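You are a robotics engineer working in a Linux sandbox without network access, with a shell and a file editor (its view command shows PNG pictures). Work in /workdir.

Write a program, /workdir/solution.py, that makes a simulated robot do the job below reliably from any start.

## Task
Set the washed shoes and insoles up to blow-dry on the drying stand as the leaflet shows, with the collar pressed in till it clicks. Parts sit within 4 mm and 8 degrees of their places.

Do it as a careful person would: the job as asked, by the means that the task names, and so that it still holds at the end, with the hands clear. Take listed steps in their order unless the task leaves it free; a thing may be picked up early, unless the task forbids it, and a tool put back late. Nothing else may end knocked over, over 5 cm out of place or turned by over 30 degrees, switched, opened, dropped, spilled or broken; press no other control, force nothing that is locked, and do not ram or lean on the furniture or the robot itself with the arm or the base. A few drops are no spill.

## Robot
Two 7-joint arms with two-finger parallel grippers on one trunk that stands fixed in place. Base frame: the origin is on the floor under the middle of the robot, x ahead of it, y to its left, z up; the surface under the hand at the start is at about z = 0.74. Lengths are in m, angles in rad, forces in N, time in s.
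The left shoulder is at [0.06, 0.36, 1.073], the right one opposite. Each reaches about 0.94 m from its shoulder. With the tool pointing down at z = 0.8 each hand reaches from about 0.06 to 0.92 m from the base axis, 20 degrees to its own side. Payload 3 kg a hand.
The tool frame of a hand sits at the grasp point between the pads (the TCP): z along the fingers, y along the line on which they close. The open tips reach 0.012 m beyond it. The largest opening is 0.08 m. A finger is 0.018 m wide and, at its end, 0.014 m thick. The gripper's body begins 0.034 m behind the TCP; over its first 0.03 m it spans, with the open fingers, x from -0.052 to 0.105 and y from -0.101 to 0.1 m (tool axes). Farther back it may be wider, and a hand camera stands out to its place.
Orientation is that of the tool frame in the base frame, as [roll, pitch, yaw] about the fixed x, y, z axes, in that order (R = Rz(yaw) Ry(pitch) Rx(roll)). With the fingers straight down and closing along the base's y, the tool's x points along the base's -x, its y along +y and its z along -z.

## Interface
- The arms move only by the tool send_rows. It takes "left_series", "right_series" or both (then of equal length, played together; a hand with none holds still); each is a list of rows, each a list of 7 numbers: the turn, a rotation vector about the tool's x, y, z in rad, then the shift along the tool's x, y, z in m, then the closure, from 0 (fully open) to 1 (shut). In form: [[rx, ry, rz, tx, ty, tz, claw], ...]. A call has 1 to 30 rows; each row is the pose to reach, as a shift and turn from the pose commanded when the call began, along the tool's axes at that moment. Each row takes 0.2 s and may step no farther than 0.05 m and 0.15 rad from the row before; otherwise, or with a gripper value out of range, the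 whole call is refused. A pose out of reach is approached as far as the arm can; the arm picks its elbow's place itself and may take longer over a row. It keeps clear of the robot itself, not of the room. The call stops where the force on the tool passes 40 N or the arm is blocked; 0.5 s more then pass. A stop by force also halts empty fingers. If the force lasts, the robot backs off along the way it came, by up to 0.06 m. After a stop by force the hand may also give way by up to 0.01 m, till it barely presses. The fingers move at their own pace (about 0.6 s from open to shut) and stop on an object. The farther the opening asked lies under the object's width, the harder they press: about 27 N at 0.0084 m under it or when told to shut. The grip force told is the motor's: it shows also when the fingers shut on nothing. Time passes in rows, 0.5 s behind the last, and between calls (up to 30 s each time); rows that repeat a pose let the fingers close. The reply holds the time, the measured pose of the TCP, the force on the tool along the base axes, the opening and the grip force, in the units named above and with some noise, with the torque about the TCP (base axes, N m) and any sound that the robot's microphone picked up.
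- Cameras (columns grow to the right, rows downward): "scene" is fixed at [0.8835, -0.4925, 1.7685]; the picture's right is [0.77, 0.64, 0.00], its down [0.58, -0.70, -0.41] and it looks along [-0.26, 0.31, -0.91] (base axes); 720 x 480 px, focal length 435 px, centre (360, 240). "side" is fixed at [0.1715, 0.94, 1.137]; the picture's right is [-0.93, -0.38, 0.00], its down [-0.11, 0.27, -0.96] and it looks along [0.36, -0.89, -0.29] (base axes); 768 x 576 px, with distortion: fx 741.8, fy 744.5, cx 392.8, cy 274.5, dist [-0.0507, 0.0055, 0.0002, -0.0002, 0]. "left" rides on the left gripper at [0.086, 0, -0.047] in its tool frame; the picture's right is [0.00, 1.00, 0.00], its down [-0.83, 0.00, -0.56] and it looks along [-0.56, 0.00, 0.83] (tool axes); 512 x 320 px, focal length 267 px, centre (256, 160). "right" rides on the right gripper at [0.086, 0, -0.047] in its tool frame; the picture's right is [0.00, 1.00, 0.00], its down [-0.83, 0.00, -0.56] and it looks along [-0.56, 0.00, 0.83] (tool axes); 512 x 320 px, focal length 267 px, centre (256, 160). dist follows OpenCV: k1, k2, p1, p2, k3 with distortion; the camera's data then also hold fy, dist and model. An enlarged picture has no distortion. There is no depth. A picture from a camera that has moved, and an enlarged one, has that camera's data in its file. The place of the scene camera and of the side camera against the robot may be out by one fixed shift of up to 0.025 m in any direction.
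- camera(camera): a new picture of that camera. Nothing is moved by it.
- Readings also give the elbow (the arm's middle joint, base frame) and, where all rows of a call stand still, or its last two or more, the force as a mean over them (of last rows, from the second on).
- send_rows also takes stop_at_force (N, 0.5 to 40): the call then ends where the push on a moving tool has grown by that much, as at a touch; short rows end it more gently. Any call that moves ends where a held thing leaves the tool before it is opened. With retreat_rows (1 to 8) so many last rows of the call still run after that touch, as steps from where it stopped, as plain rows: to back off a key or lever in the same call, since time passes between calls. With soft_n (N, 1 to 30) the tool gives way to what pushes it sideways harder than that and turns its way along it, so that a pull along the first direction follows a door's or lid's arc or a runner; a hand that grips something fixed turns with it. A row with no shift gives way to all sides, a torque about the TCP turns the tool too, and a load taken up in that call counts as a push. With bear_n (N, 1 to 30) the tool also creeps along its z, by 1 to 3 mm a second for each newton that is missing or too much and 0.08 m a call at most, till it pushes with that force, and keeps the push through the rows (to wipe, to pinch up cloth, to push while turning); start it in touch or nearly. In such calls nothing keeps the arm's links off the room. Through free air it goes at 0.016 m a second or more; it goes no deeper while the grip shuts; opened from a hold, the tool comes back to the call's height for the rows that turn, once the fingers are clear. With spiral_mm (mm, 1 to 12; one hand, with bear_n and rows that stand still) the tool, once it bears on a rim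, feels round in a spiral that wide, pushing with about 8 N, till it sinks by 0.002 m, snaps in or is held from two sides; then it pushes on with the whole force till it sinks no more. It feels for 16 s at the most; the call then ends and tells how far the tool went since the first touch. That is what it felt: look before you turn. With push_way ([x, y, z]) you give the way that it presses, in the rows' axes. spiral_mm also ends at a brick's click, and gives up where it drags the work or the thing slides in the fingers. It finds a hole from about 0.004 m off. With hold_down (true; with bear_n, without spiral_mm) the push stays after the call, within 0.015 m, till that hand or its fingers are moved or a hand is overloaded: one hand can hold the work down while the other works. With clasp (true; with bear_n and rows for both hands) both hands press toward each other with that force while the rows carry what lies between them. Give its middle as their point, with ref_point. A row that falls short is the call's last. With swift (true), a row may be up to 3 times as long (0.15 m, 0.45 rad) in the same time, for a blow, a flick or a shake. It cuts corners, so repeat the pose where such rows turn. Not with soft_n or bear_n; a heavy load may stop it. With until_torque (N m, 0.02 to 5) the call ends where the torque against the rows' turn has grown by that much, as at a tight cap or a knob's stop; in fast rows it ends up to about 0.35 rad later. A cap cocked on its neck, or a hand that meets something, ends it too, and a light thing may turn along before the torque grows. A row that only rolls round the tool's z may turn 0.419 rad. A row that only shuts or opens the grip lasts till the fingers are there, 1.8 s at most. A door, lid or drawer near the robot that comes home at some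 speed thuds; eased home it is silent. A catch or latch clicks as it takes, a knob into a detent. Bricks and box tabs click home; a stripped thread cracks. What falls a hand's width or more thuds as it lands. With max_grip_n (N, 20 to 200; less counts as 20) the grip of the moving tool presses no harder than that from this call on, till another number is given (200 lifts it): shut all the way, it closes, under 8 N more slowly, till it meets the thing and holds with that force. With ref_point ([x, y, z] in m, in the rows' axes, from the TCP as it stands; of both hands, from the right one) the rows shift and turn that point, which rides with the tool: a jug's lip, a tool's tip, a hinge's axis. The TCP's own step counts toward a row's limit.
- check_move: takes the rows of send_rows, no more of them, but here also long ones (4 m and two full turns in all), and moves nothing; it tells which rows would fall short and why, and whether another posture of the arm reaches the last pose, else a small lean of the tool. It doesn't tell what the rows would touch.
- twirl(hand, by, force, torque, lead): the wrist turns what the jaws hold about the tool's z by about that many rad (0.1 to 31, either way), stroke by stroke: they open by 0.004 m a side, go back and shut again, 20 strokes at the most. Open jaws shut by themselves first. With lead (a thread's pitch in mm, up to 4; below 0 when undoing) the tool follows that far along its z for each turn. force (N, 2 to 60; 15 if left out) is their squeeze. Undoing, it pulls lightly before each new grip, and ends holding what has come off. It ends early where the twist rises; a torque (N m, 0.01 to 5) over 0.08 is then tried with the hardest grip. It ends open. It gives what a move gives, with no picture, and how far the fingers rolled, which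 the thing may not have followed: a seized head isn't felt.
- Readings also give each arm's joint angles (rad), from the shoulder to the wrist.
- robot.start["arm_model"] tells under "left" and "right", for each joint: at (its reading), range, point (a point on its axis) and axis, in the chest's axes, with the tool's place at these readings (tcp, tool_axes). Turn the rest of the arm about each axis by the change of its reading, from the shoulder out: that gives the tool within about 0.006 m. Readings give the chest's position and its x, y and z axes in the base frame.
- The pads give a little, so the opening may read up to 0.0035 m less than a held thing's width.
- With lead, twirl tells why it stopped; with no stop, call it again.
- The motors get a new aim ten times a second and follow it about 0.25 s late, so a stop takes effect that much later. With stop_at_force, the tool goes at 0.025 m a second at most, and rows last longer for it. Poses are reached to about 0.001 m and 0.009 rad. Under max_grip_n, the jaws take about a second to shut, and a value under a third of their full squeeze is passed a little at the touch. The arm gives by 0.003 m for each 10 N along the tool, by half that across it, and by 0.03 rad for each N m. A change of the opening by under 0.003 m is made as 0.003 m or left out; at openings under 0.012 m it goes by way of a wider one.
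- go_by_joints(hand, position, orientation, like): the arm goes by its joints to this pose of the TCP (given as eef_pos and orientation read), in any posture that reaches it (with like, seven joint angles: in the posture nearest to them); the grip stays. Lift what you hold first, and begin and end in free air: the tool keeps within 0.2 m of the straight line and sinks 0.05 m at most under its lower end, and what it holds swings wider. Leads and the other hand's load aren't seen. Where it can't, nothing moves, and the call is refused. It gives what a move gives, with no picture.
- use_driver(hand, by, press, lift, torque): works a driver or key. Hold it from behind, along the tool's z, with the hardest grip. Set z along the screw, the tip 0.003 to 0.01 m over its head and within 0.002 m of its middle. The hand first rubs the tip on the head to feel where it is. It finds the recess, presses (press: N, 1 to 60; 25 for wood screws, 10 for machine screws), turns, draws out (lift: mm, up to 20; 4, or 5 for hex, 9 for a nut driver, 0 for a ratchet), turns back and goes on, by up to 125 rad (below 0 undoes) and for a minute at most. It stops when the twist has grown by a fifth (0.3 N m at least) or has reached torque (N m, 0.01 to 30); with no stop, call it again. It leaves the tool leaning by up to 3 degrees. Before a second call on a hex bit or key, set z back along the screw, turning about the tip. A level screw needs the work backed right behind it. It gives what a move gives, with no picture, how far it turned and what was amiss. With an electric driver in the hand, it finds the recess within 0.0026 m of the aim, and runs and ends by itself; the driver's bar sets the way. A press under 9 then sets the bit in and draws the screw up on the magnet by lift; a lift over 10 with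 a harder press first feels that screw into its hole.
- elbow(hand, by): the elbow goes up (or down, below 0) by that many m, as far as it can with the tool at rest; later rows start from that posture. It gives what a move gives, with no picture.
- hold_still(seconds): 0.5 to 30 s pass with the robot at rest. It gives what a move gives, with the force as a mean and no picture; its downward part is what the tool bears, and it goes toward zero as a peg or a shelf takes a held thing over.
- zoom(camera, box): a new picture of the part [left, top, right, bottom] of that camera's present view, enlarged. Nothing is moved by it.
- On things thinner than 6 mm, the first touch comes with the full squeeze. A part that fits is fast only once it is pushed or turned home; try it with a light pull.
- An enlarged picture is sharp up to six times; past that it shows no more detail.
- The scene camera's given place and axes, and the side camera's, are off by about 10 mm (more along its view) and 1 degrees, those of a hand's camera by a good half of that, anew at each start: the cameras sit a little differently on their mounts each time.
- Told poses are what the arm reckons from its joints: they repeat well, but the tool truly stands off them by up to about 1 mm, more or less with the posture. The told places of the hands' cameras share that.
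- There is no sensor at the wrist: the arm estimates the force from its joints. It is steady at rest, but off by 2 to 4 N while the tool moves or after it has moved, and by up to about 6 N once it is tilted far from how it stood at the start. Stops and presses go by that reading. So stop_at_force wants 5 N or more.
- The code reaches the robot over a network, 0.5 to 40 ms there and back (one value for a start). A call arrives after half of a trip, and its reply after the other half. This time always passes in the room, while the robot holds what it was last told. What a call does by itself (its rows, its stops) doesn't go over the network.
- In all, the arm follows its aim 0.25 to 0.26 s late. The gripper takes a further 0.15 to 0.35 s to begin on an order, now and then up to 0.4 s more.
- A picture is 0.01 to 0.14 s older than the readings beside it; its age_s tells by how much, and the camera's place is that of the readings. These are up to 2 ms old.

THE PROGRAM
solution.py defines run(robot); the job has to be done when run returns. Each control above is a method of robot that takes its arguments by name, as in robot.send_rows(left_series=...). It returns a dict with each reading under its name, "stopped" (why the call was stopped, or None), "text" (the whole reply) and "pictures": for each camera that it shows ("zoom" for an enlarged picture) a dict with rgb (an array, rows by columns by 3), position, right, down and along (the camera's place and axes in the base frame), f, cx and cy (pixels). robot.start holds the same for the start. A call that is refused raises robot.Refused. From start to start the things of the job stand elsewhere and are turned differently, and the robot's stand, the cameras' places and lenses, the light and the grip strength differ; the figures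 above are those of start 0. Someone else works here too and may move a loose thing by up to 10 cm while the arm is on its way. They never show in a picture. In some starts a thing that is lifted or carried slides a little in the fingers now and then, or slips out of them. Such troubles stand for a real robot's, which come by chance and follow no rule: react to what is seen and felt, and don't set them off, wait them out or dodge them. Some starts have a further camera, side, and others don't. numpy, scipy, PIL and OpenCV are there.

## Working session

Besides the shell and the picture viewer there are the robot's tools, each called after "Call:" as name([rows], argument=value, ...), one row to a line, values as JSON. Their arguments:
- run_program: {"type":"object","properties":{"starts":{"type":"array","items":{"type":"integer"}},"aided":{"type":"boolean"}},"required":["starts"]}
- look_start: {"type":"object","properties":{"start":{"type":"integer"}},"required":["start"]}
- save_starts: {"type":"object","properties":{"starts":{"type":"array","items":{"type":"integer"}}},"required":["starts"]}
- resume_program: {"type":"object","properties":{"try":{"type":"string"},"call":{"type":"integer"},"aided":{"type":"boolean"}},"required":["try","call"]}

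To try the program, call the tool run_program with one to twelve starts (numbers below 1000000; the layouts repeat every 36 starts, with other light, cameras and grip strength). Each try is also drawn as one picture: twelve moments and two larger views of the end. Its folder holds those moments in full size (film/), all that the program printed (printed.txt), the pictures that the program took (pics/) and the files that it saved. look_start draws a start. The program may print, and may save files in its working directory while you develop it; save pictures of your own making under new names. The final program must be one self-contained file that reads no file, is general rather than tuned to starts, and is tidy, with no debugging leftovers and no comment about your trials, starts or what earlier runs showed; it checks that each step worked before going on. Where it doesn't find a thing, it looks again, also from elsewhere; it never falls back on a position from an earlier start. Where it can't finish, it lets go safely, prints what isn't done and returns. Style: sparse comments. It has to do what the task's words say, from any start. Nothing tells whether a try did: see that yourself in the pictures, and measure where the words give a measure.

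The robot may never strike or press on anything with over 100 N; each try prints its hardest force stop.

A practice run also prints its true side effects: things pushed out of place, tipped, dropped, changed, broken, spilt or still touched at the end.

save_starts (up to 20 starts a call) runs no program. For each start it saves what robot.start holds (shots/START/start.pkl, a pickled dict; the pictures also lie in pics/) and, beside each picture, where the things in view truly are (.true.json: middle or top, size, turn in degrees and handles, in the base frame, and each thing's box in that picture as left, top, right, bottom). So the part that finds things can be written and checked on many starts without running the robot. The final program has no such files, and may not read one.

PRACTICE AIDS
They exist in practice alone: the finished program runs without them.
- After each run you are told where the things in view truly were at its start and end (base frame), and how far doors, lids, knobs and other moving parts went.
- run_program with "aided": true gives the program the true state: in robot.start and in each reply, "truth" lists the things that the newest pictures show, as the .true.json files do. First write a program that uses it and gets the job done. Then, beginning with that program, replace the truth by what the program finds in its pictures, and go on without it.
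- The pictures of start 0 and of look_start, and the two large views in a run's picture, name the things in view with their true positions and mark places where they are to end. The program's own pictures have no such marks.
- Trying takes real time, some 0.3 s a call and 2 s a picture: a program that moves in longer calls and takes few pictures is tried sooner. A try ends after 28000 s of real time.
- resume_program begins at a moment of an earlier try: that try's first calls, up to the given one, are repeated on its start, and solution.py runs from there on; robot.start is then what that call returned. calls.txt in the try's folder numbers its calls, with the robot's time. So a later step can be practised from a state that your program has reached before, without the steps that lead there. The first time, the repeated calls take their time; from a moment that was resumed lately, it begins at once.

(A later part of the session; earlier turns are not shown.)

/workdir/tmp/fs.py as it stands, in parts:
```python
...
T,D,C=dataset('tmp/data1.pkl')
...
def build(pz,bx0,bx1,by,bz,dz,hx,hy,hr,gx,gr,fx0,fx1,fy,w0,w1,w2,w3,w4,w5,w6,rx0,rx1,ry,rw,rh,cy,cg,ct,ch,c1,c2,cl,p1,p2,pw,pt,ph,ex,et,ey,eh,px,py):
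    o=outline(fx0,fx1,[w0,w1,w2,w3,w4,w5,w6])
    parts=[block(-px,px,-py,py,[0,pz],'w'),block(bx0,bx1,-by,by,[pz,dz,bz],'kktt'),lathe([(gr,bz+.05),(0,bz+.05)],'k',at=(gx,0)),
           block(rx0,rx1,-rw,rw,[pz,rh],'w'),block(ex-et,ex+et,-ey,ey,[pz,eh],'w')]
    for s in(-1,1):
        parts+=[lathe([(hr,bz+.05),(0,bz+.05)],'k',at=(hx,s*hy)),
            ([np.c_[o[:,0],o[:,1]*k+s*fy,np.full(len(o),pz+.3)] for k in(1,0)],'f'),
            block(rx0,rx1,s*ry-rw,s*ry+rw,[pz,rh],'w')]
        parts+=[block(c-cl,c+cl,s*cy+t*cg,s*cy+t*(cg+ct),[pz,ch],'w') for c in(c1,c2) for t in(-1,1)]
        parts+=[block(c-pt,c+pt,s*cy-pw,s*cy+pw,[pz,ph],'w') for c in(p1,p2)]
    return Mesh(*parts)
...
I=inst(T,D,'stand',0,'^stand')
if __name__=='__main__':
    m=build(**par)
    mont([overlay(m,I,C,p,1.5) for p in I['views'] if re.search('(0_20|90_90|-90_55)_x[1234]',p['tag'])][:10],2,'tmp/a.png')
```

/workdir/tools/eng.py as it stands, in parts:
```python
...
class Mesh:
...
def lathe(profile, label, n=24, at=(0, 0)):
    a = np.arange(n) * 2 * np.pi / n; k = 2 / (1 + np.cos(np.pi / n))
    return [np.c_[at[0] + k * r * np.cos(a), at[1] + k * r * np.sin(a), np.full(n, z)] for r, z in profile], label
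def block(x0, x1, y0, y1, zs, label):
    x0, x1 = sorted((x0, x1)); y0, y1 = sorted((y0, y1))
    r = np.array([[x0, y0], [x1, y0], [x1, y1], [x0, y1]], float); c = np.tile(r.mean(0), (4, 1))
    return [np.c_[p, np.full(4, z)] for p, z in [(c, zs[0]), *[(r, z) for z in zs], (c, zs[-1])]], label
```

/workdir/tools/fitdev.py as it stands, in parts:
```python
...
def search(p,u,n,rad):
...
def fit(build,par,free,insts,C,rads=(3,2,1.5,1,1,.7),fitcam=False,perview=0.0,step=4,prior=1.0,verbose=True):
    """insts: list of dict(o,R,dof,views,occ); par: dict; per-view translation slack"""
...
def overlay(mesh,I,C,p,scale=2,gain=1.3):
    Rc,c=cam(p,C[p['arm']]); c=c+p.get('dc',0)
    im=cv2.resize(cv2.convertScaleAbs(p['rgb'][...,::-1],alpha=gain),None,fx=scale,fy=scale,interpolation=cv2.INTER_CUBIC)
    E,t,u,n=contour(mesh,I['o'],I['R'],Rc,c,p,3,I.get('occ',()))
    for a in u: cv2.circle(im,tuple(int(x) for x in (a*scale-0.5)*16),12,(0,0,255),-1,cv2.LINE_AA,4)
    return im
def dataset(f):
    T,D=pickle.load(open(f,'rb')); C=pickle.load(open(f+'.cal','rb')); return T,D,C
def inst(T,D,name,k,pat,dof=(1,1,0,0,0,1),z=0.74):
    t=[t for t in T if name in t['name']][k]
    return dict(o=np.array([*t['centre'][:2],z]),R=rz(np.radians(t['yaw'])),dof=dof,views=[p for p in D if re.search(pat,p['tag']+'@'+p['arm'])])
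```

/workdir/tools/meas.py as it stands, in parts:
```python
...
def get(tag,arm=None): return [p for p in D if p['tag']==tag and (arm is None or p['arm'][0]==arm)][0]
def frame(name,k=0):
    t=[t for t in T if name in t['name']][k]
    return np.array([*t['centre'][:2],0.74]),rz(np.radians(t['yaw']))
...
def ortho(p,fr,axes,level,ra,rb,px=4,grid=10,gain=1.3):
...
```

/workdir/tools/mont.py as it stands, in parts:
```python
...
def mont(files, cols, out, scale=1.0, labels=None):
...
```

View /workdir/tmp/a.png

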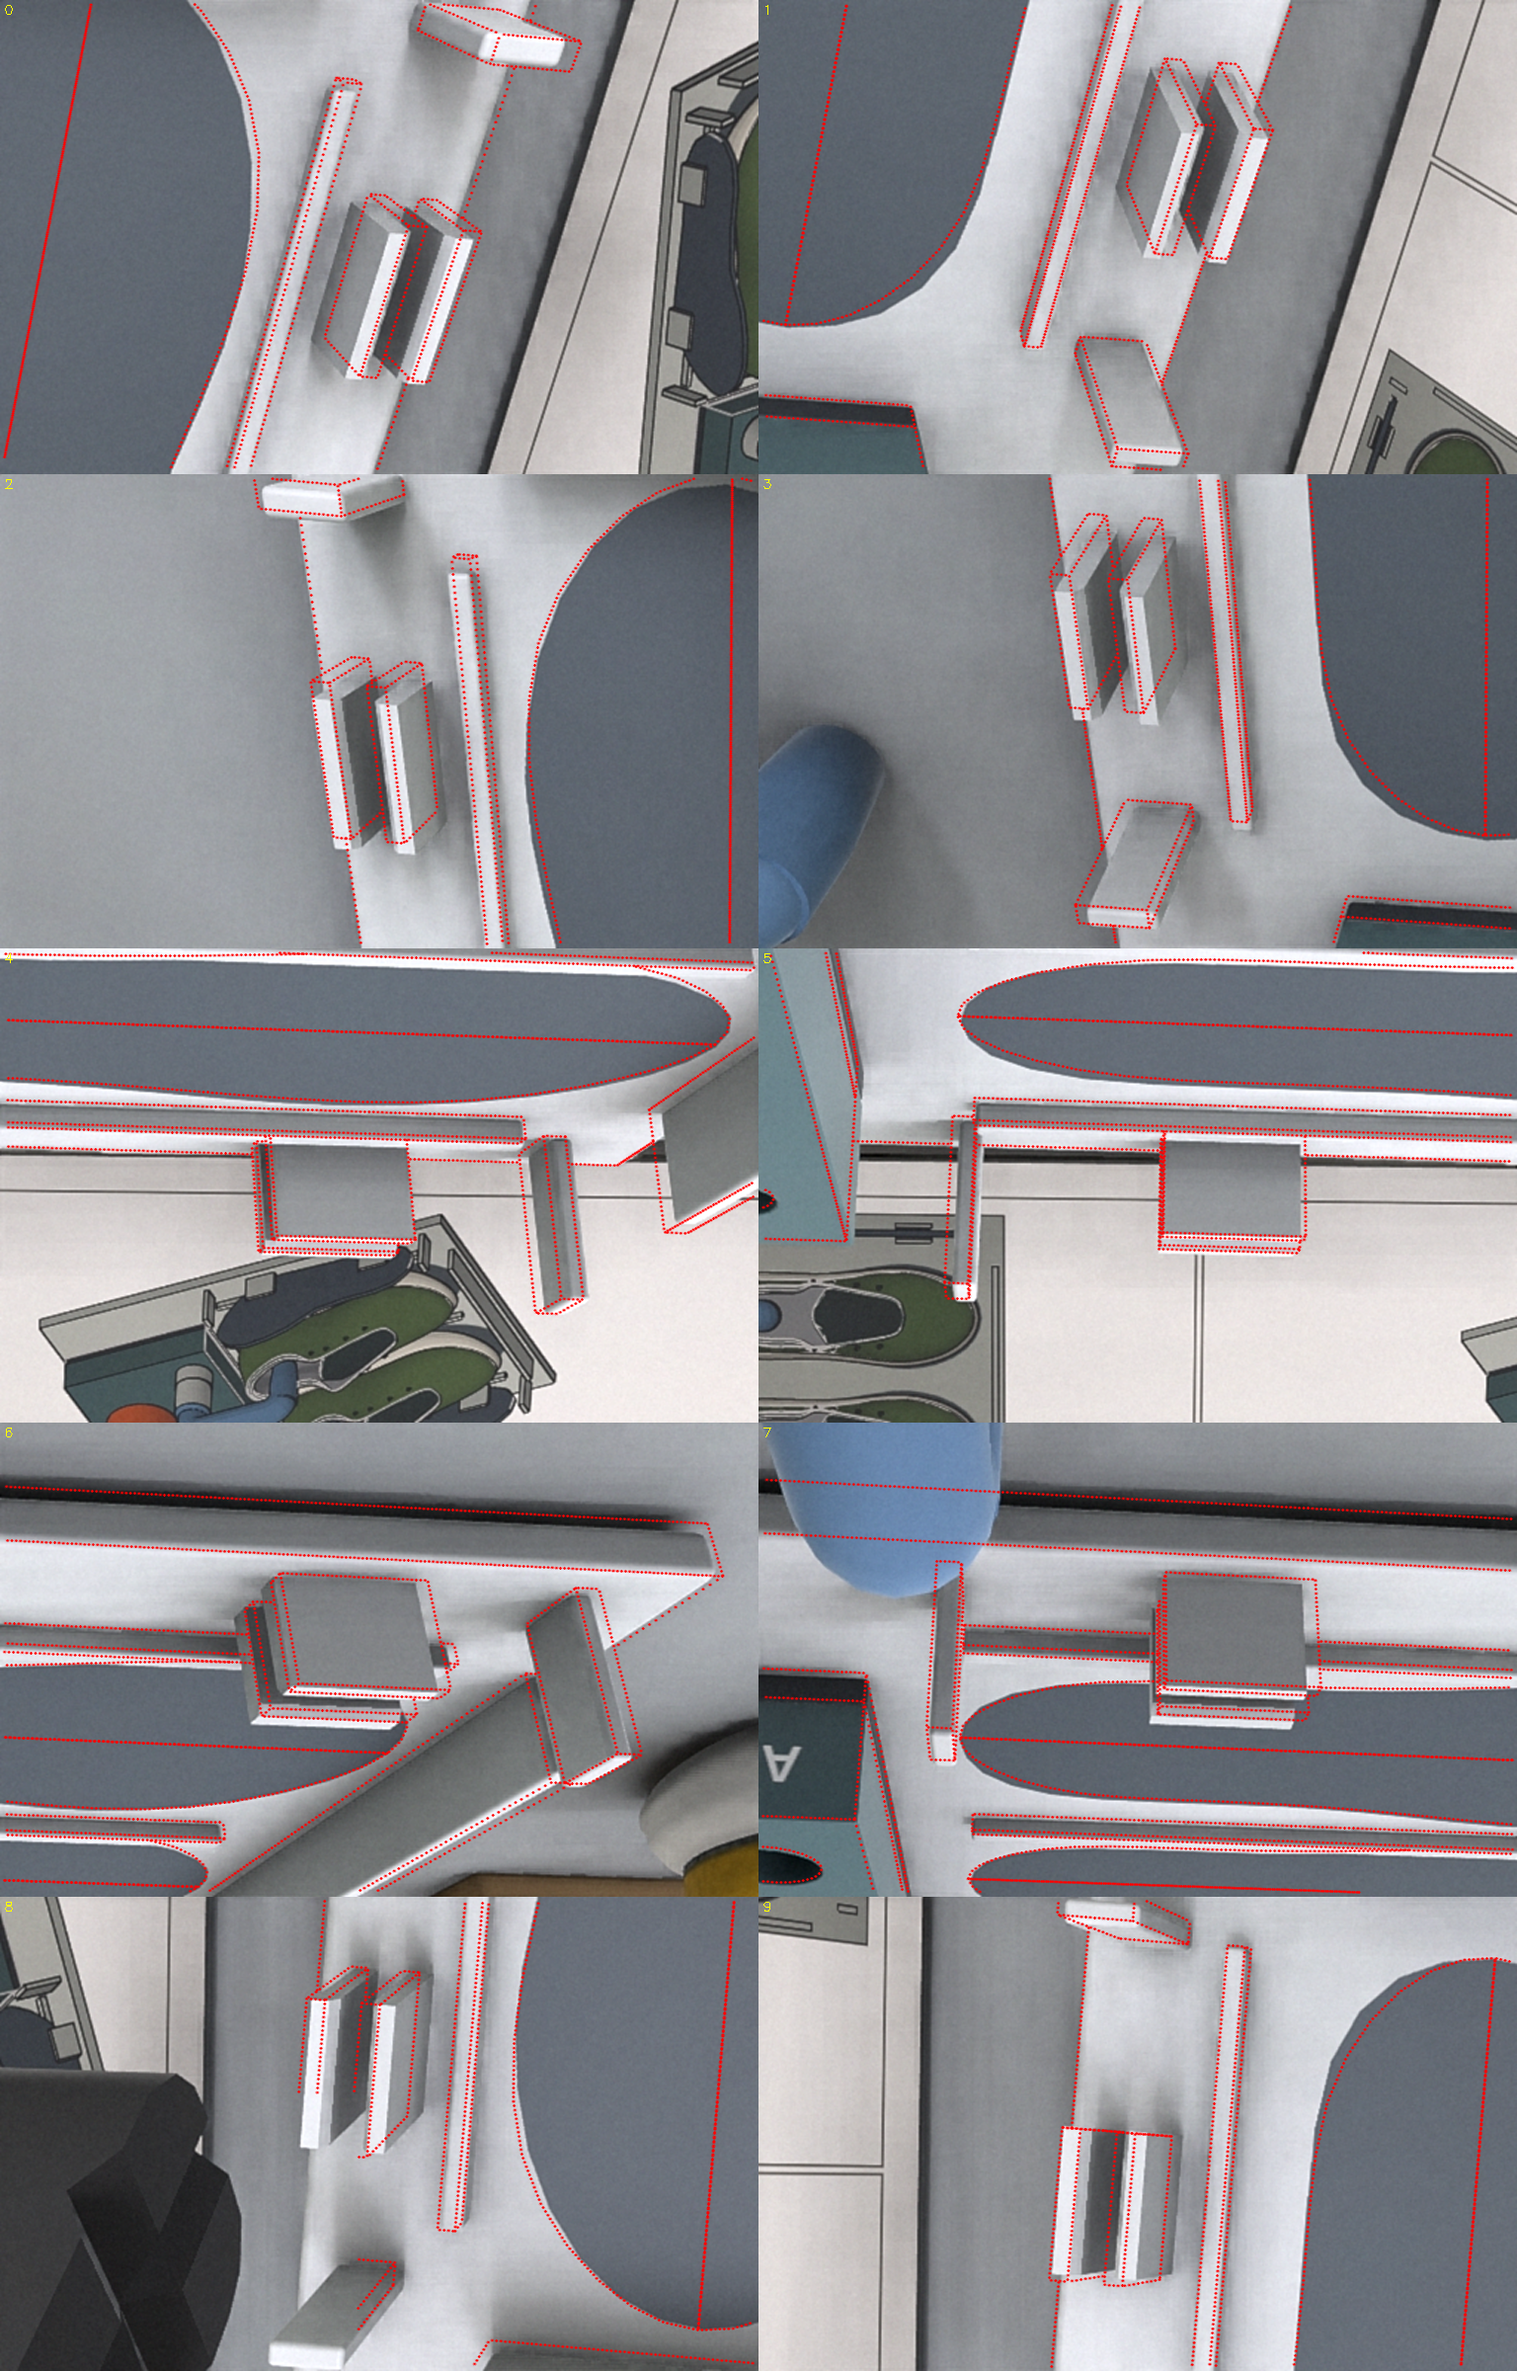

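```bash
cd /workdir; python3 - <<'EOF'
import re
s=open('tmp/fs.py').read()
s=s.replace("([np.c_[o[:,0],o[:,1]*k+s*fy,np.full(len(o),pz+.3)] for k in(1,0)],'f')","([np.c_[o[:,0]*k-80*(1-k),o[:,1]*k+s*fy,np.full(len(o),pz+.3)] for k in(1,0)],'f')")
s=s[:s.index("if __name__")]+'''if __name__=='__main__':
    free=[k for k in par if k not in('px','py')]
    par=fit(build,par,free,[I],C,rads=(2.5,2,1.5,1,1,.7,.7),fitcam=True,perview=0.5,step=5)
    print({a:(np.degrees(C[a][:3]).round(3),(C[a][3:]*1000).round(2)) for a in C})
    print(np.array([p['dc']*1000 for p in I['views'] if 'full' in p['tag']]).round(2))
    m=build(**par)
    mont([overlay(m,I,C,p,1.5) for p in I['views'] if re.search('(0_20|90_90|-90_55)_x[014]',p['tag'])][:6],2,'tmp/a.png')
'''
open('tmp/fs.py','w').write(s)
EOF
time python3 tmp/fs.py
```

```text
rad 2.5 n 56891 med mm 0.615
rad 2 n 57074 med mm 0.392
rad 1.5 n 56209 med mm 0.326
rad 1 n 54683 med mm 0.280
rad 1 n 55596 med mm 0.251
rad 0.7 n 54852 med mm 0.219
rad 0.7 n 55621 med mm 0.207
{'pz': 10.53, 'bx0': 48.17, 'bx1': 168.4, 'by': 70.22, 'bz': 40.56, 'dz': 16.12, 'hx': 68.11, 'hy': 44.27, 'hr': 10.25, 'gx': 132.49, 'gr': 22.98, 'fx0': -156.1, 'fx1': 31.48, 'fy': 44.34, 'w0': 19.14, 'w1': 28.04, 'w2': 28.82, 'w3': 30.65, 'w4': 36.32, 'w5': 32.24, 'w6': 18.59, 'rx0': -140.28, 'rx1': 29.45, 'ry': 88.06, 'rw': 1.77, 'rh': 14.99, 'cy': 102.82, 'cg': 3.43, 'ct': 3.29, 'ch': 30.77, 'c1': -15.32, 'c2': -110.56, 'cl': 12.18, 'p1': 30.88, 'p2': -151.84, 'pw': 6.0, 'pt': 1.68, 'ph': 40.25, 'ex': -163.93, 'et': 0.98, 'ey': 80.57, 'eh': 31.75, 'px': 170.0, 'py': 115.0}
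pose [ 0.67613 -0.04331  0.74   ] [  0.    -0.   -93.58]
{'left': (array([ 0.149, -0.402, -0.682]), array([ 1.14,  2.28, -0.87])), 'right': (array([ 0.109, -0.171,  0.764]), array([ 1.86, -1.13,  2.04]))}
[[-0.01  0.25  0.08]
 [-0.11 -1.09  0.1 ]
 [ 0.22 -0.31 -0.39]
 [ 0.23  0.05  0.13]
 [ 0.47 -0.04  0.01]
 [-0.01  0.09  0.24]
 [ 0.06  0.07  0.13]
 [-0.49 -0.9   0.12]
 [-0.72 -0.33 -0.68]
 [-0.48 -0.14 -0.46]
 [-0.28 -0.37 -0.24]
 [-0.51 -0.21 -0.57]
 [-0.3  -0.74 -0.03]
 [-0.32 -0.14  0.19]
 [-0.41 -0.    0.14]]
real	0m4.955s
user	0m8.538s
sys	0m0.928s
```

```bash
cd /workdir; python3 - <<'EOF'
import glob,cv2,numpy as np
f=sorted(glob.glob('runs/004_start0/pics/0*zoom.png'))[0]
im=cv2.rotate(cv2.imread(f),cv2.ROTATE_180)
g=cv2.GaussianBlur(cv2.cvtColor(im,cv2.COLOR_BGR2GRAY).astype(np.float32),(0,0),0.7)
c=np.array([[133,123],[989,100],[990,673],[141,700]])/2.5-0.5
lines=[]
for a,b in zip(c,np.roll(c,-1,0)):
    d=(b-a)/np.linalg.norm(b-a); n=np.array([-d[1],d[0]]); P=[]
    for t in np.linspace(.03,.97,60):
        s=np.arange(-2,2.01,.1); q=(a+(b-a)*t+n*s[:,None]).astype(np.float32)
        v=cv2.remap(g,q[None,:,0],q[None,:,1],cv2.INTER_CUBIC)[0]; P.append(q[v.argmin()])
    l=cv2.fitLine(np.array(P),cv2.DIST_HUBER,0.3,.01,.01).ravel(); lines.append(np.cross([l[2],l[3],1],[l[2]+l[0],l[3]+l[1],1]))
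cc=np.array([np.cross(lines[i-1],lines[i]) for i in range(4)]); cc=cc[:,:2]/cc[:,2:]
px=4.2
dst=np.array([[-170,115],[170,115],[170,-115],[-170,-115]],float)
to=lambda p:np.c_[(p[:,0]+180)*px,(125-p[:,1])*px]
H=cv2.getPerspectiveTransform(cc.astype(np.float32),to(dst).astype(np.float32))
w=cv2.convertScaleAbs(cv2.warpPerspective(im,H,(int(440*px),int(250*px)),flags=cv2.INTER_CUBIC),alpha=1.8)
ov=w.copy()
for x in range(-170,260,10):
    cv2.line(ov,(int((x+180)*px),0),(int((x+180)*px),2000),(0,255,255),1); cv2.putText(w,str(x),(int((x+180)*px)-10,12),0,.33,(0,0,255))
for y in range(-120,125,10):
    cv2.line(ov,(0,int((125-y)*px)),(3000,int((125-y)*px)),(0,255,255),1); cv2.putText(w,str(y),(0,int((125-y)*px)+4),0,.33,(0,0,255))
cv2.imwrite('tmp/a.png',cv2.addWeighted(w,.8,ov,.2,0)[:,:1600])
EOF
```

```text
(no output)
```

View /workdir/tmp/a.png

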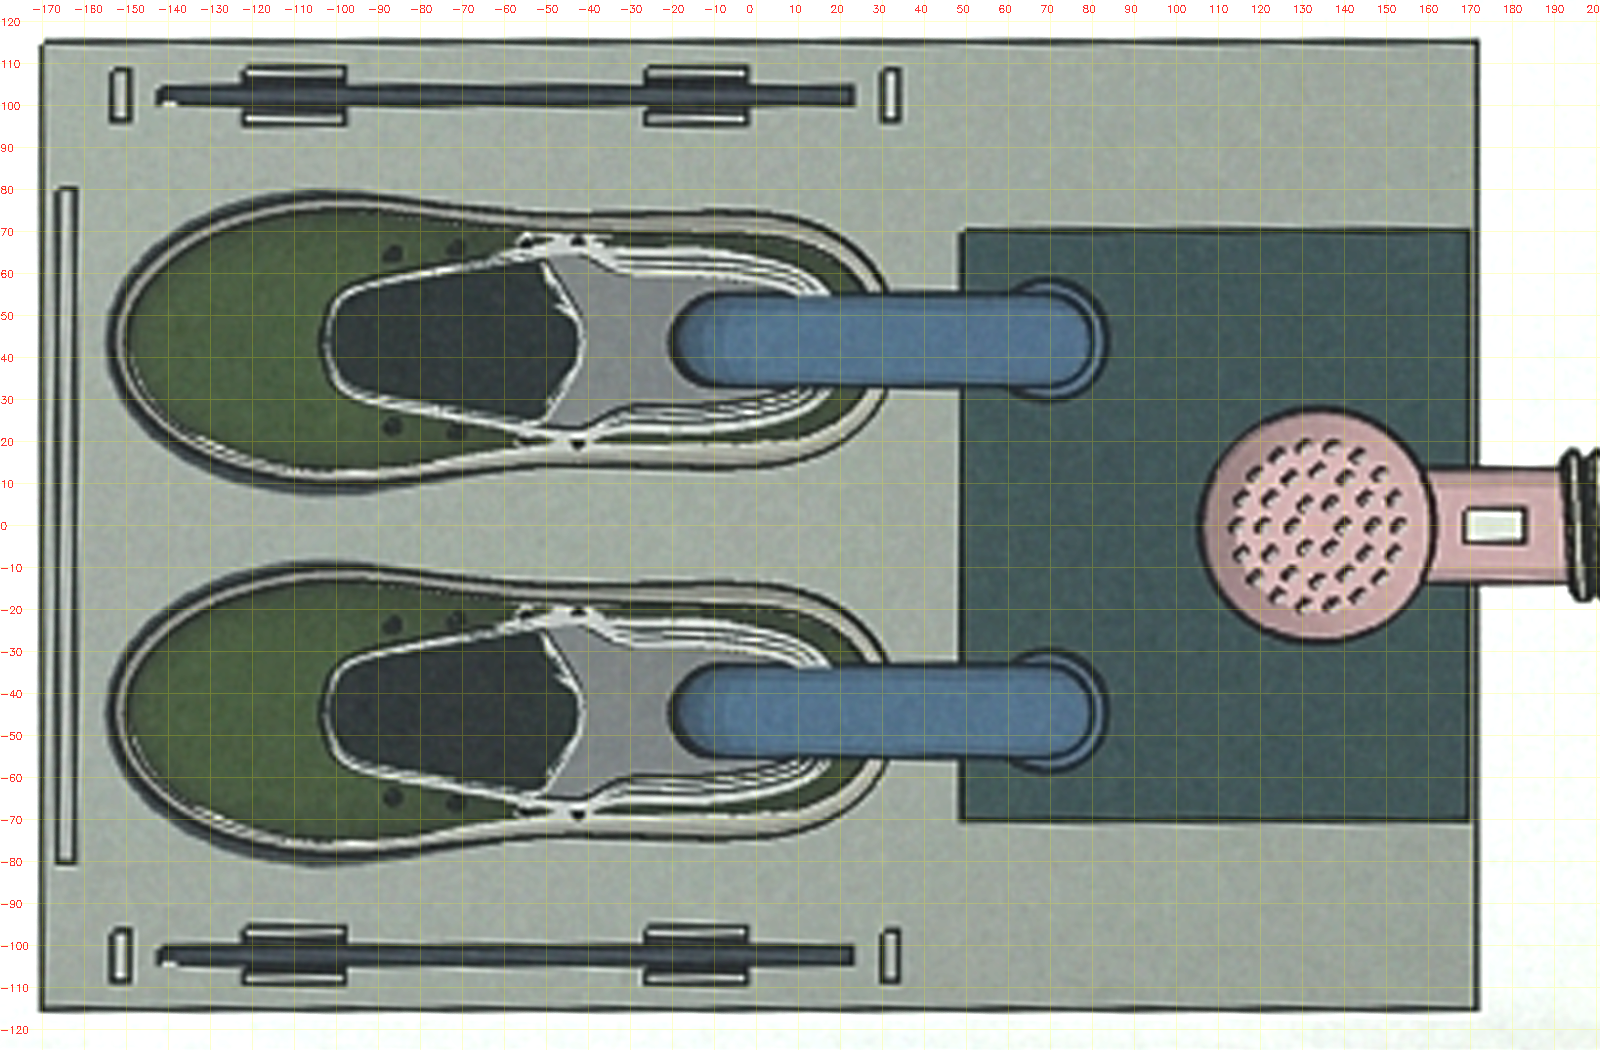

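```bash
cd /workdir; cat >> tools/eng.py <<'EOF'
def turned(loft, R=np.eye(3), t=(0, 0, 0)):
    return np.asarray(loft[0]) @ np.asarray(R).T + t, loft[1]
def pipe(path, label, n=20):
    """path rows: x, z, heading, radius; the pipe lies in the plane y = 0"""
    a = np.arange(n) * 2 * np.pi / n
    return [np.c_[x + r * np.cos(a) * np.cos(h), r * np.sin(a), z + r * np.cos(a) * np.sin(h)] for x, z, h, r in path], label
EOF
cat > tmp/fp.py <<'EOF'
import sys; sys.path.insert(0,'/workdir/tools')
from fitdev import *
T,D,C=dataset('tmp/data1.pkl')
C={'left':np.r_[np.radians([0.149,-0.402,-0.682]),np.array([1.14,2.28,-0.87])/1000],'right':np.r_[np.radians([0.109,-0.171,0.764]),np.array([1.86,-1.13,2.04])/1000]}
def joiner(r,r0,ch,R,z1,z2,h,rd,r2):
    return Mesh(lathe([(0,0),(r0,0),(r,ch),(r,z1),(R,z1),(R,z2),(r2,z2),(r2,h-ch),(r0,h),(rd,h),(0,h)],'wwwwwwwwwk'))
def cart(R,z,a,b,h,rr,rd):
    return Mesh(lathe([(0,0),(R,0),(R,z),(0,z)],'l'),block(-a,a,-b,b,[z,h],'l'),*[lathe([(rd,z+.05),(0,z+.05)],'k',8,(rr*np.cos(t),rr*np.sin(t))) for t in np.arange(12)*np.pi/6])
def collar(r0,z0,R,h,ri,zs,r1):
    return Mesh(lathe([(r1,0),(r0,0),(r0,z0),(R,z0),(R,h),(ri,h),(ri,zs),(r1,zs),(r1,0)],'o'))
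def spout(xs,R,z1,z2,r,zt,b,xn,rn,zn,zm):
    arc=np.linspace(0,np.pi/2,6)
    path=[(xs,z2,0,r)]+[(xs-b+b*np.cos(a),zt-b+b*np.sin(a),a,r) for a in arc]+[(xn+b-b*np.sin(a),zt-b+b*np.cos(a),a+np.pi/2,r) for a in arc]+[(xn,zm,np.pi,r),(xn,zn,np.pi,rn),(xn,zn,np.pi,0)]
    return Mesh(lathe([(0,0),(R,0),(R,z1),(R,z2),(0,z2)],'wwbb',at=(xs,0)),pipe(path,'b'))
out=[]
for name,k,pat,b,par,dof in [('joiner',0,'^joine0.*\\d@',joiner,dict(r=9.75,r0=9,ch=1,R=14.5,z1=24,z2=38,h=62,rd=7.5,r2=9.75),(1,1,0,0,0,0)),
  ('cartridge',0,'^cartr0.*\\d@',cart,dict(R=22,z=6,a=11,b=3,h=23,rr=16.5,rd=2.2),(1,1,0,0,0,1)),
  ('collar',0,'^colla0.*\\d@',collar,dict(r0=22.5,z0=8,R=28,h=40,ri=20,zs=12,r1=16),(1,1,0,0,0,0)),
  ('spout',1,'^spout1.*\\d@',spout,dict(xs=37.5,R=14,z1=24,z2=28,r=11,zt=46,b=13,xn=-40.5,rn=8,zn=0,zm=24),(1,1,0,0,0,1))]:
    I=inst(T,D,name,k,pat,dof)
    free=[k for k in par if k not in('xs',)]
    par=fit(b,par,free,[I],C,rads=(3,2.5,2,1.5,1,1,.7,.7),perview=0.7,verbose=False)
    m=b(**par)
    out+=[overlay(m,I,C,p,1.0) for p in I['views'] if re.search('(90_25|-45_40|0_55|170_55)$',p['tag'])][:3]
mont(out,3,'tmp/a.png')
EOF
time python3 tmp/fp.py
```

```text
{'r': 10.07, 'r0': 7.73, 'ch': 3.18, 'R': 14.49, 'z1': 25.67, 'z2': 39.32, 'h': 63.56, 'rd': 7.73, 'r2': 10.01}
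pose [ 0.62725 -0.29107  0.74   ] [-0. -0.  7.]
{'R': 22.14, 'z': 5.61, 'a': 9.78, 'b': 2.9, 'h': 21.24, 'rr': 16.62, 'rd': 2.36}
pose [ 0.5385 -0.2962  0.74  ] [-0.    0.   53.53]
{'r0': 22.36, 'z0': 7.78, 'R': 28.06, 'h': 40.03, 'ri': 20.34, 'zs': 11.98, 'r1': 15.95}
pose [ 0.59144 -0.42862  0.74   ] [ -0.  -0. -85.]
{'xs': 37.5, 'R': 13.98, 'z1': 25.85, 'z2': 25.84, 'r': 10.93, 'zt': 45.95, 'b': 9.38, 'xn': -40.58, 'rn': 8.36, 'zn': -0.13, 'zm': 19.06}
pose [ 0.46811 -0.06452  0.74   ] [  0.    -0.   178.43]
real	0m1.497s
user	0m1.794s
sys	0m0.168s
```

View /workdir/tmp/a.png

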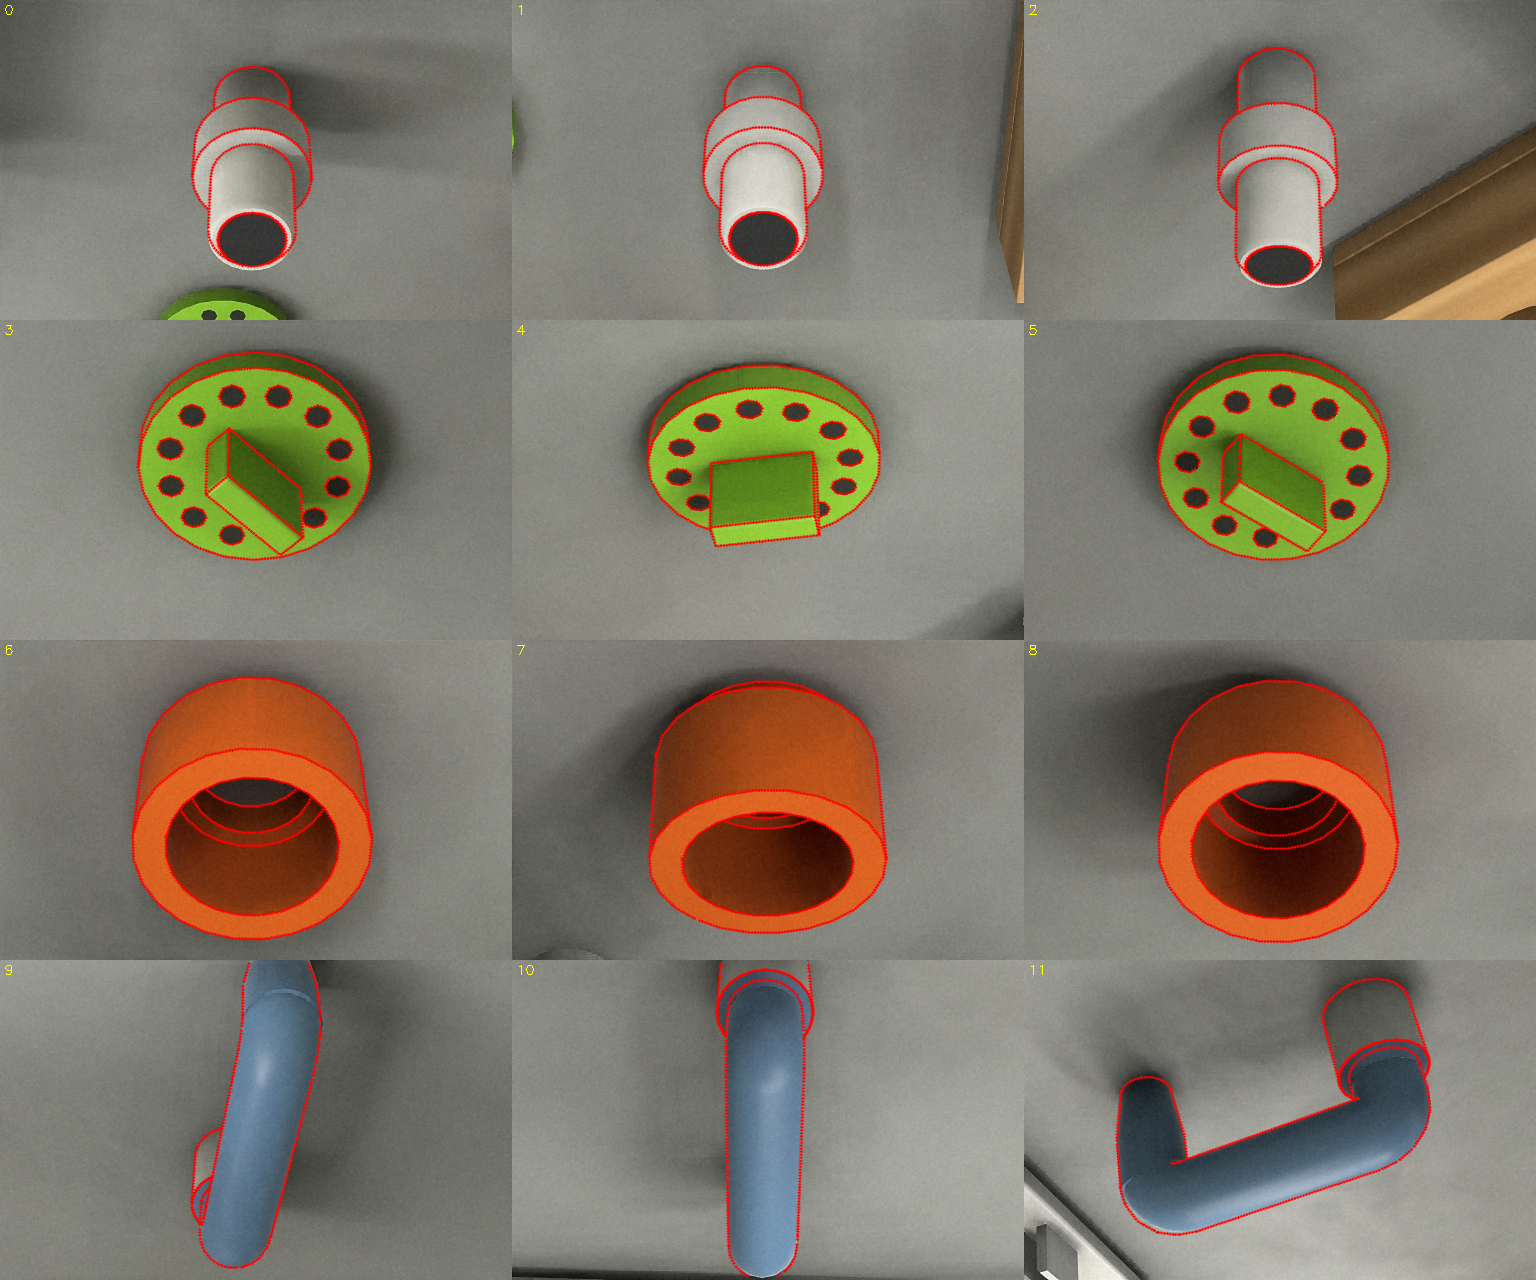

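```bash
cd /workdir; python3 - <<'EOF'
import sys; sys.path.insert(0,'tools')
import meas
from meas import *
C['left']=np.r_[np.radians([0.149,-0.402,-0.682]),np.array([1.14,2.28,-0.87])/1000];C['right']=np.r_[np.radians([0.109,-0.171,0.764]),np.array([1.86,-1.13,2.04])/1000]
ims=[ortho(get('hair0_-90_90'),frame('hair'),(0,1),25,(-90,90),(-90,90),4),
 ortho(get('rack_0_20'),frame('insole',0),(0,2),0,(-110,110),(-10,90),4,gain=1.8),
 ortho(get('shoe0_0_90'),frame('shoe',0),(0,1),14,(-100,100),(-45,45),4,gain=1.6),
 ortho(get('rack_0_55'),frame('insole holder',0),(0,1),10,(-110,110),(-45,75),4,gain=1.3)]
mont(ims,2,'tmp/a.png')
EOF
```

```text
(no output)
```

View /workdir/tmp/a.png

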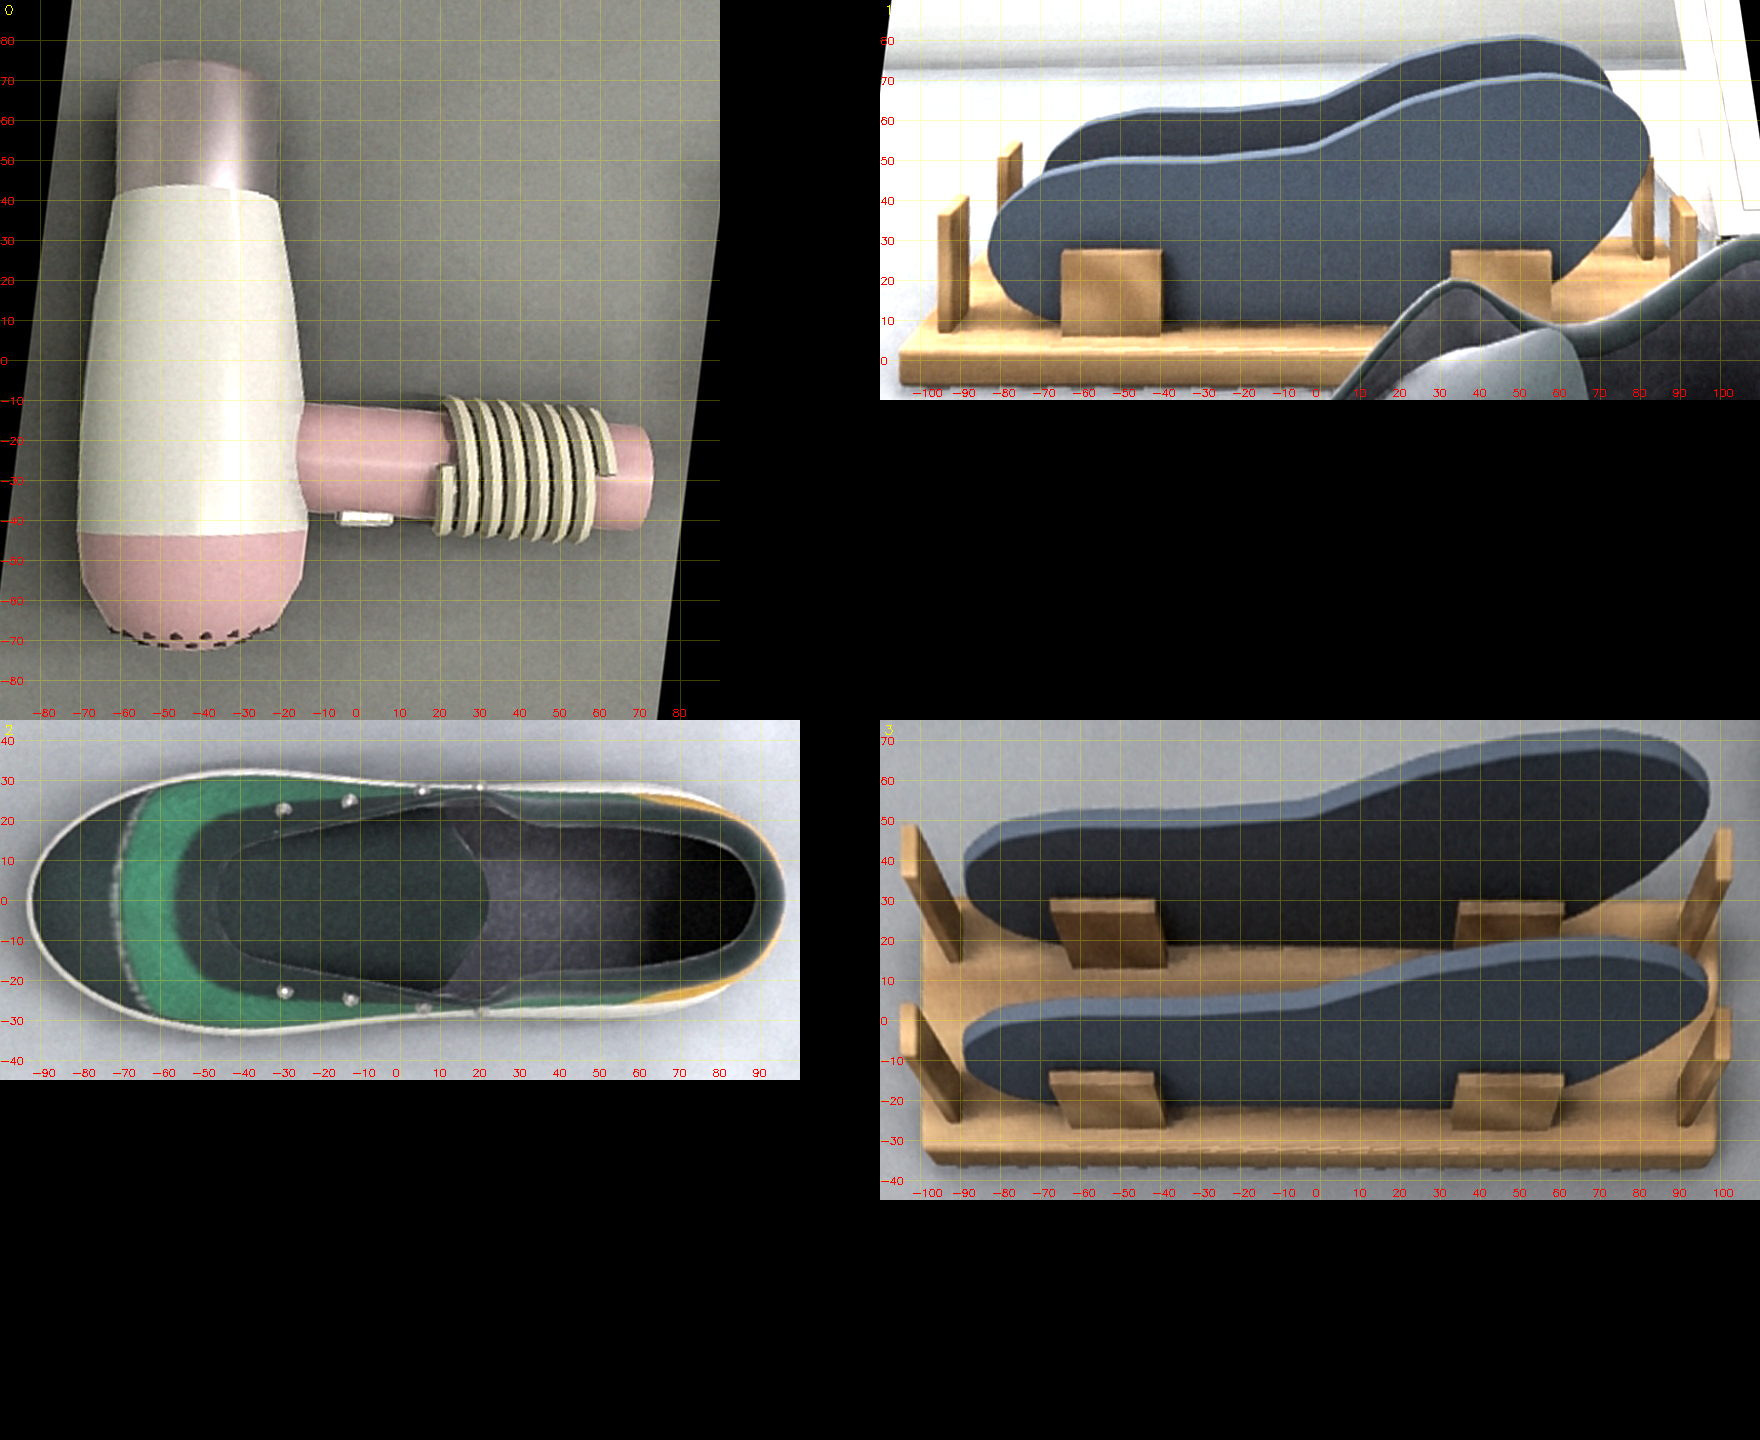

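```bash
cd /workdir; cat >> tools/eng.py <<'EOF'
def mirrored(half, n=32):
    h = np.array(half, float); ring = np.vstack([h, h[-2::-1] * [1, -1, 1]])
    return CubicSpline(np.linspace(0, 1, len(ring)), ring, bc_type='periodic')(np.arange(n) / n)
EOF
cat > tmp/fq.py <<'EOF'
import sys; sys.path.insert(0,'/workdir/tools')
from fitdev import *
T,D,C=dataset('tmp/data1.pkl')
C={'left':np.r_[np.radians([0.149,-0.402,-0.682]),np.array([1.14,2.28,-0.87])/1000],'right':np.r_[np.radians([0.109,-0.171,0.764]),np.array([1.86,-1.13,2.04])/1000]}
S0=np.array([[[88,82,62,35,5,-35,-62,-81,-88],[0,16,27,27,27,31,26,14,0],[1,0,0,0,0,0,1,3,4]],
[[92.5,85,64,35,5,-35,-64,-84,-92.5],[0,17,29.5,29,29.5,33.3,28.5,15,0],[7,7,7,7,7,7,7,8,9]],
[[89,83,63,35,5,-35,-63,-83,-91],[0,15,26.5,27,28,31.5,27,14,0],[17,17,17,16,14,13,13,14,15]],
[[87,81,62,38,12,-30,-58,-76,-82],[0,14,25,26,26,27,22,11,0],[38,38,36,35,36,30,25,24,24]],
[[81,77,62,42,18,-5,-32,-46,-50],[0,11,21,22,24,22,19,10,0],[58,58,51,50,62,50,38,35,34]],
[[77,73,60,42,18,-5,-28,-38,-41],[0,9,18,20,22,18,14,8,0],[62,62,55,53,68,55,43,39,38]]],float).transpose(0,2,1)
def shoe_arr(p):
    S=S0.copy()
    for k,v in p.items(): S[int(k[1]),int(k[2]),int(k[3])]=v
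    return S
def shoe(**p):
    R=[mirrored(h) for h in shoe_arr(p)]
    m=Mesh(([np.tile([0,0,0.],(32,1)),*R,np.tile([10,0,42.],(32,1))],'wwwgggg'))
    m.sharp=m.label[m.E[:,2]]!=m.label[m.E[:,3]]
    return m
par={f'p{i}{j}{k}':S0[i,j,k] for i in range(6) for j in range(9) for k in range(3) if not(k==1 and j in(0,8))}
Is=[inst(T,D,'shoe',k,f'^shoe{k}.*\\d@',(0,0,0,0,0,0)) for k in(0,1)]
par=fit(shoe,par,list(par),Is,C,rads=(8,6,5,4,3,3,2,2),perview=0.7,verbose=True,prior=30,step=3)
for I in Is: I['dof']=(1,1,0,0,0,1)
fit(shoe,par,[],Is,C,rads=(2,1.5,1),perview=0.7,verbose=True,prior=30,step=3)
par=fit(shoe,par,list(par),[dict(I,dof=(0,)*6) for I in Is],C,rads=(3,2,2,1.5,1.5,1,1),perview=0.7,verbose=True,prior=30,step=3)
m=shoe(**par); print(repr(shoe_arr(par).transpose(0,2,1).round(1).tolist())); np.save('tmp/shoe.npy',shoe_arr(par))
mont([overlay(m,I,C,p,1.0) for I in Is for p in I['views']][:18],3,'tmp/a.png')
EOF
time python3 tmp/fq.py | grep -v "^{"
```

```text
rad 8 n 7706 med mm 1.519
rad 6 n 6976 med mm 0.513
rad 5 n 6780 med mm 0.344
rad 4 n 6786 med mm 0.294
rad 3 n 6677 med mm 0.269
rad 3 n 6616 med mm 0.252
rad 2 n 6453 med mm 0.236
rad 2 n 6396 med mm 0.226
pose [0.442 0.276 0.74 ] [-0. -0. 86.]
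pose [0.639 0.277 0.74 ] [  0.   0. -63.]
rad 2 n 6344 med mm 0.219
rad 1.5 n 6229 med mm 0.185
rad 1 n 5900 med mm 0.168
pose [0.44192 0.27609 0.74   ] [-0.   -0.   86.38]
pose [0.63883 0.27696 0.74   ] [  0.     0.   -63.07]
rad 3 n 6419 med mm 0.187
rad 2 n 6377 med mm 0.184
rad 2 n 6363 med mm 0.175
rad 1.5 n 6245 med mm 0.165
rad 1.5 n 6223 med mm 0.161
rad 1 n 5948 med mm 0.152
rad 1 n 5944 med mm 0.148
pose [0.44192 0.27609 0.74   ] [-0.   -0.   86.38]
pose [0.63883 0.27696 0.74   ] [  0.     0.   -63.07]
[[[88.0, 82.7, 64.0, 34.7, 5.5, -35.9, -63.1, -79.3, -90.0], [0.0, 19.3, 27.5, 27.6, 27.9, 27.1, 30.4, 11.4, 0.0], [0.9, -0.2, -2.5, -2.8, -3.0, -8.4, -0.1, -0.3, 2.9]], [[94.0, 86.1, 66.6, 34.4, 4.6, -35.1, -62.1, -81.8, -91.2], [0.0, 20.1, 26.9, 26.5, 26.1, 29.5, 25.5, 13.3, 0.0], [7.9, 5.5, 2.1, 5.8, 6.7, 9.5, 11.3, 11.0, 8.4]], [[88.1, 81.4, 63.9, 35.4, 2.5, -33.9, -64.8, -84.3, -90.1], [0.0, 16.5, 24.5, 25.1, 26.0, 31.5, 27.5, 15.2, 0.0], [20.9, 21.2, 21.6, 20.3, 18.1, 16.0, 16.3, 20.3, 22.7]], [[88.6, 82.1, 64.2, 38.6, 11.5, -29.9, -58.6, -79.4, -83.2], [0.0, 16.7, 23.9, 25.1, 25.8, 28.7, 26.7, 13.1, 0.0], [37.3, 34.5, 35.1, 33.8, 35.8, 29.2, 25.0, 28.5, 25.1]], [[82.2, 76.2, 63.0, 39.5, 16.3, -4.7, -32.1, -45.9, -49.8], [0.0, 12.6, 20.1, 22.0, 23.2, 21.1, 17.9, 10.0, 0.0], [60.4, 61.7, 52.9, 48.4, 59.0, 50.4, 37.1, 34.9, 33.7]], [[79.5, 73.9, 62.4, 34.3, 17.0, -3.3, -29.7, -37.9, -41.8], [0.0, 11.3, 18.7, 18.2, 22.1, 19.6, 14.7, 8.3, 0.0], [64.9, 64.4, 56.6, 55.0, 65.6, 57.1, 43.8, 39.9, 40.4]]]
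real	0m5.388s
user	0m8.474s
sys	0m0.144s
```

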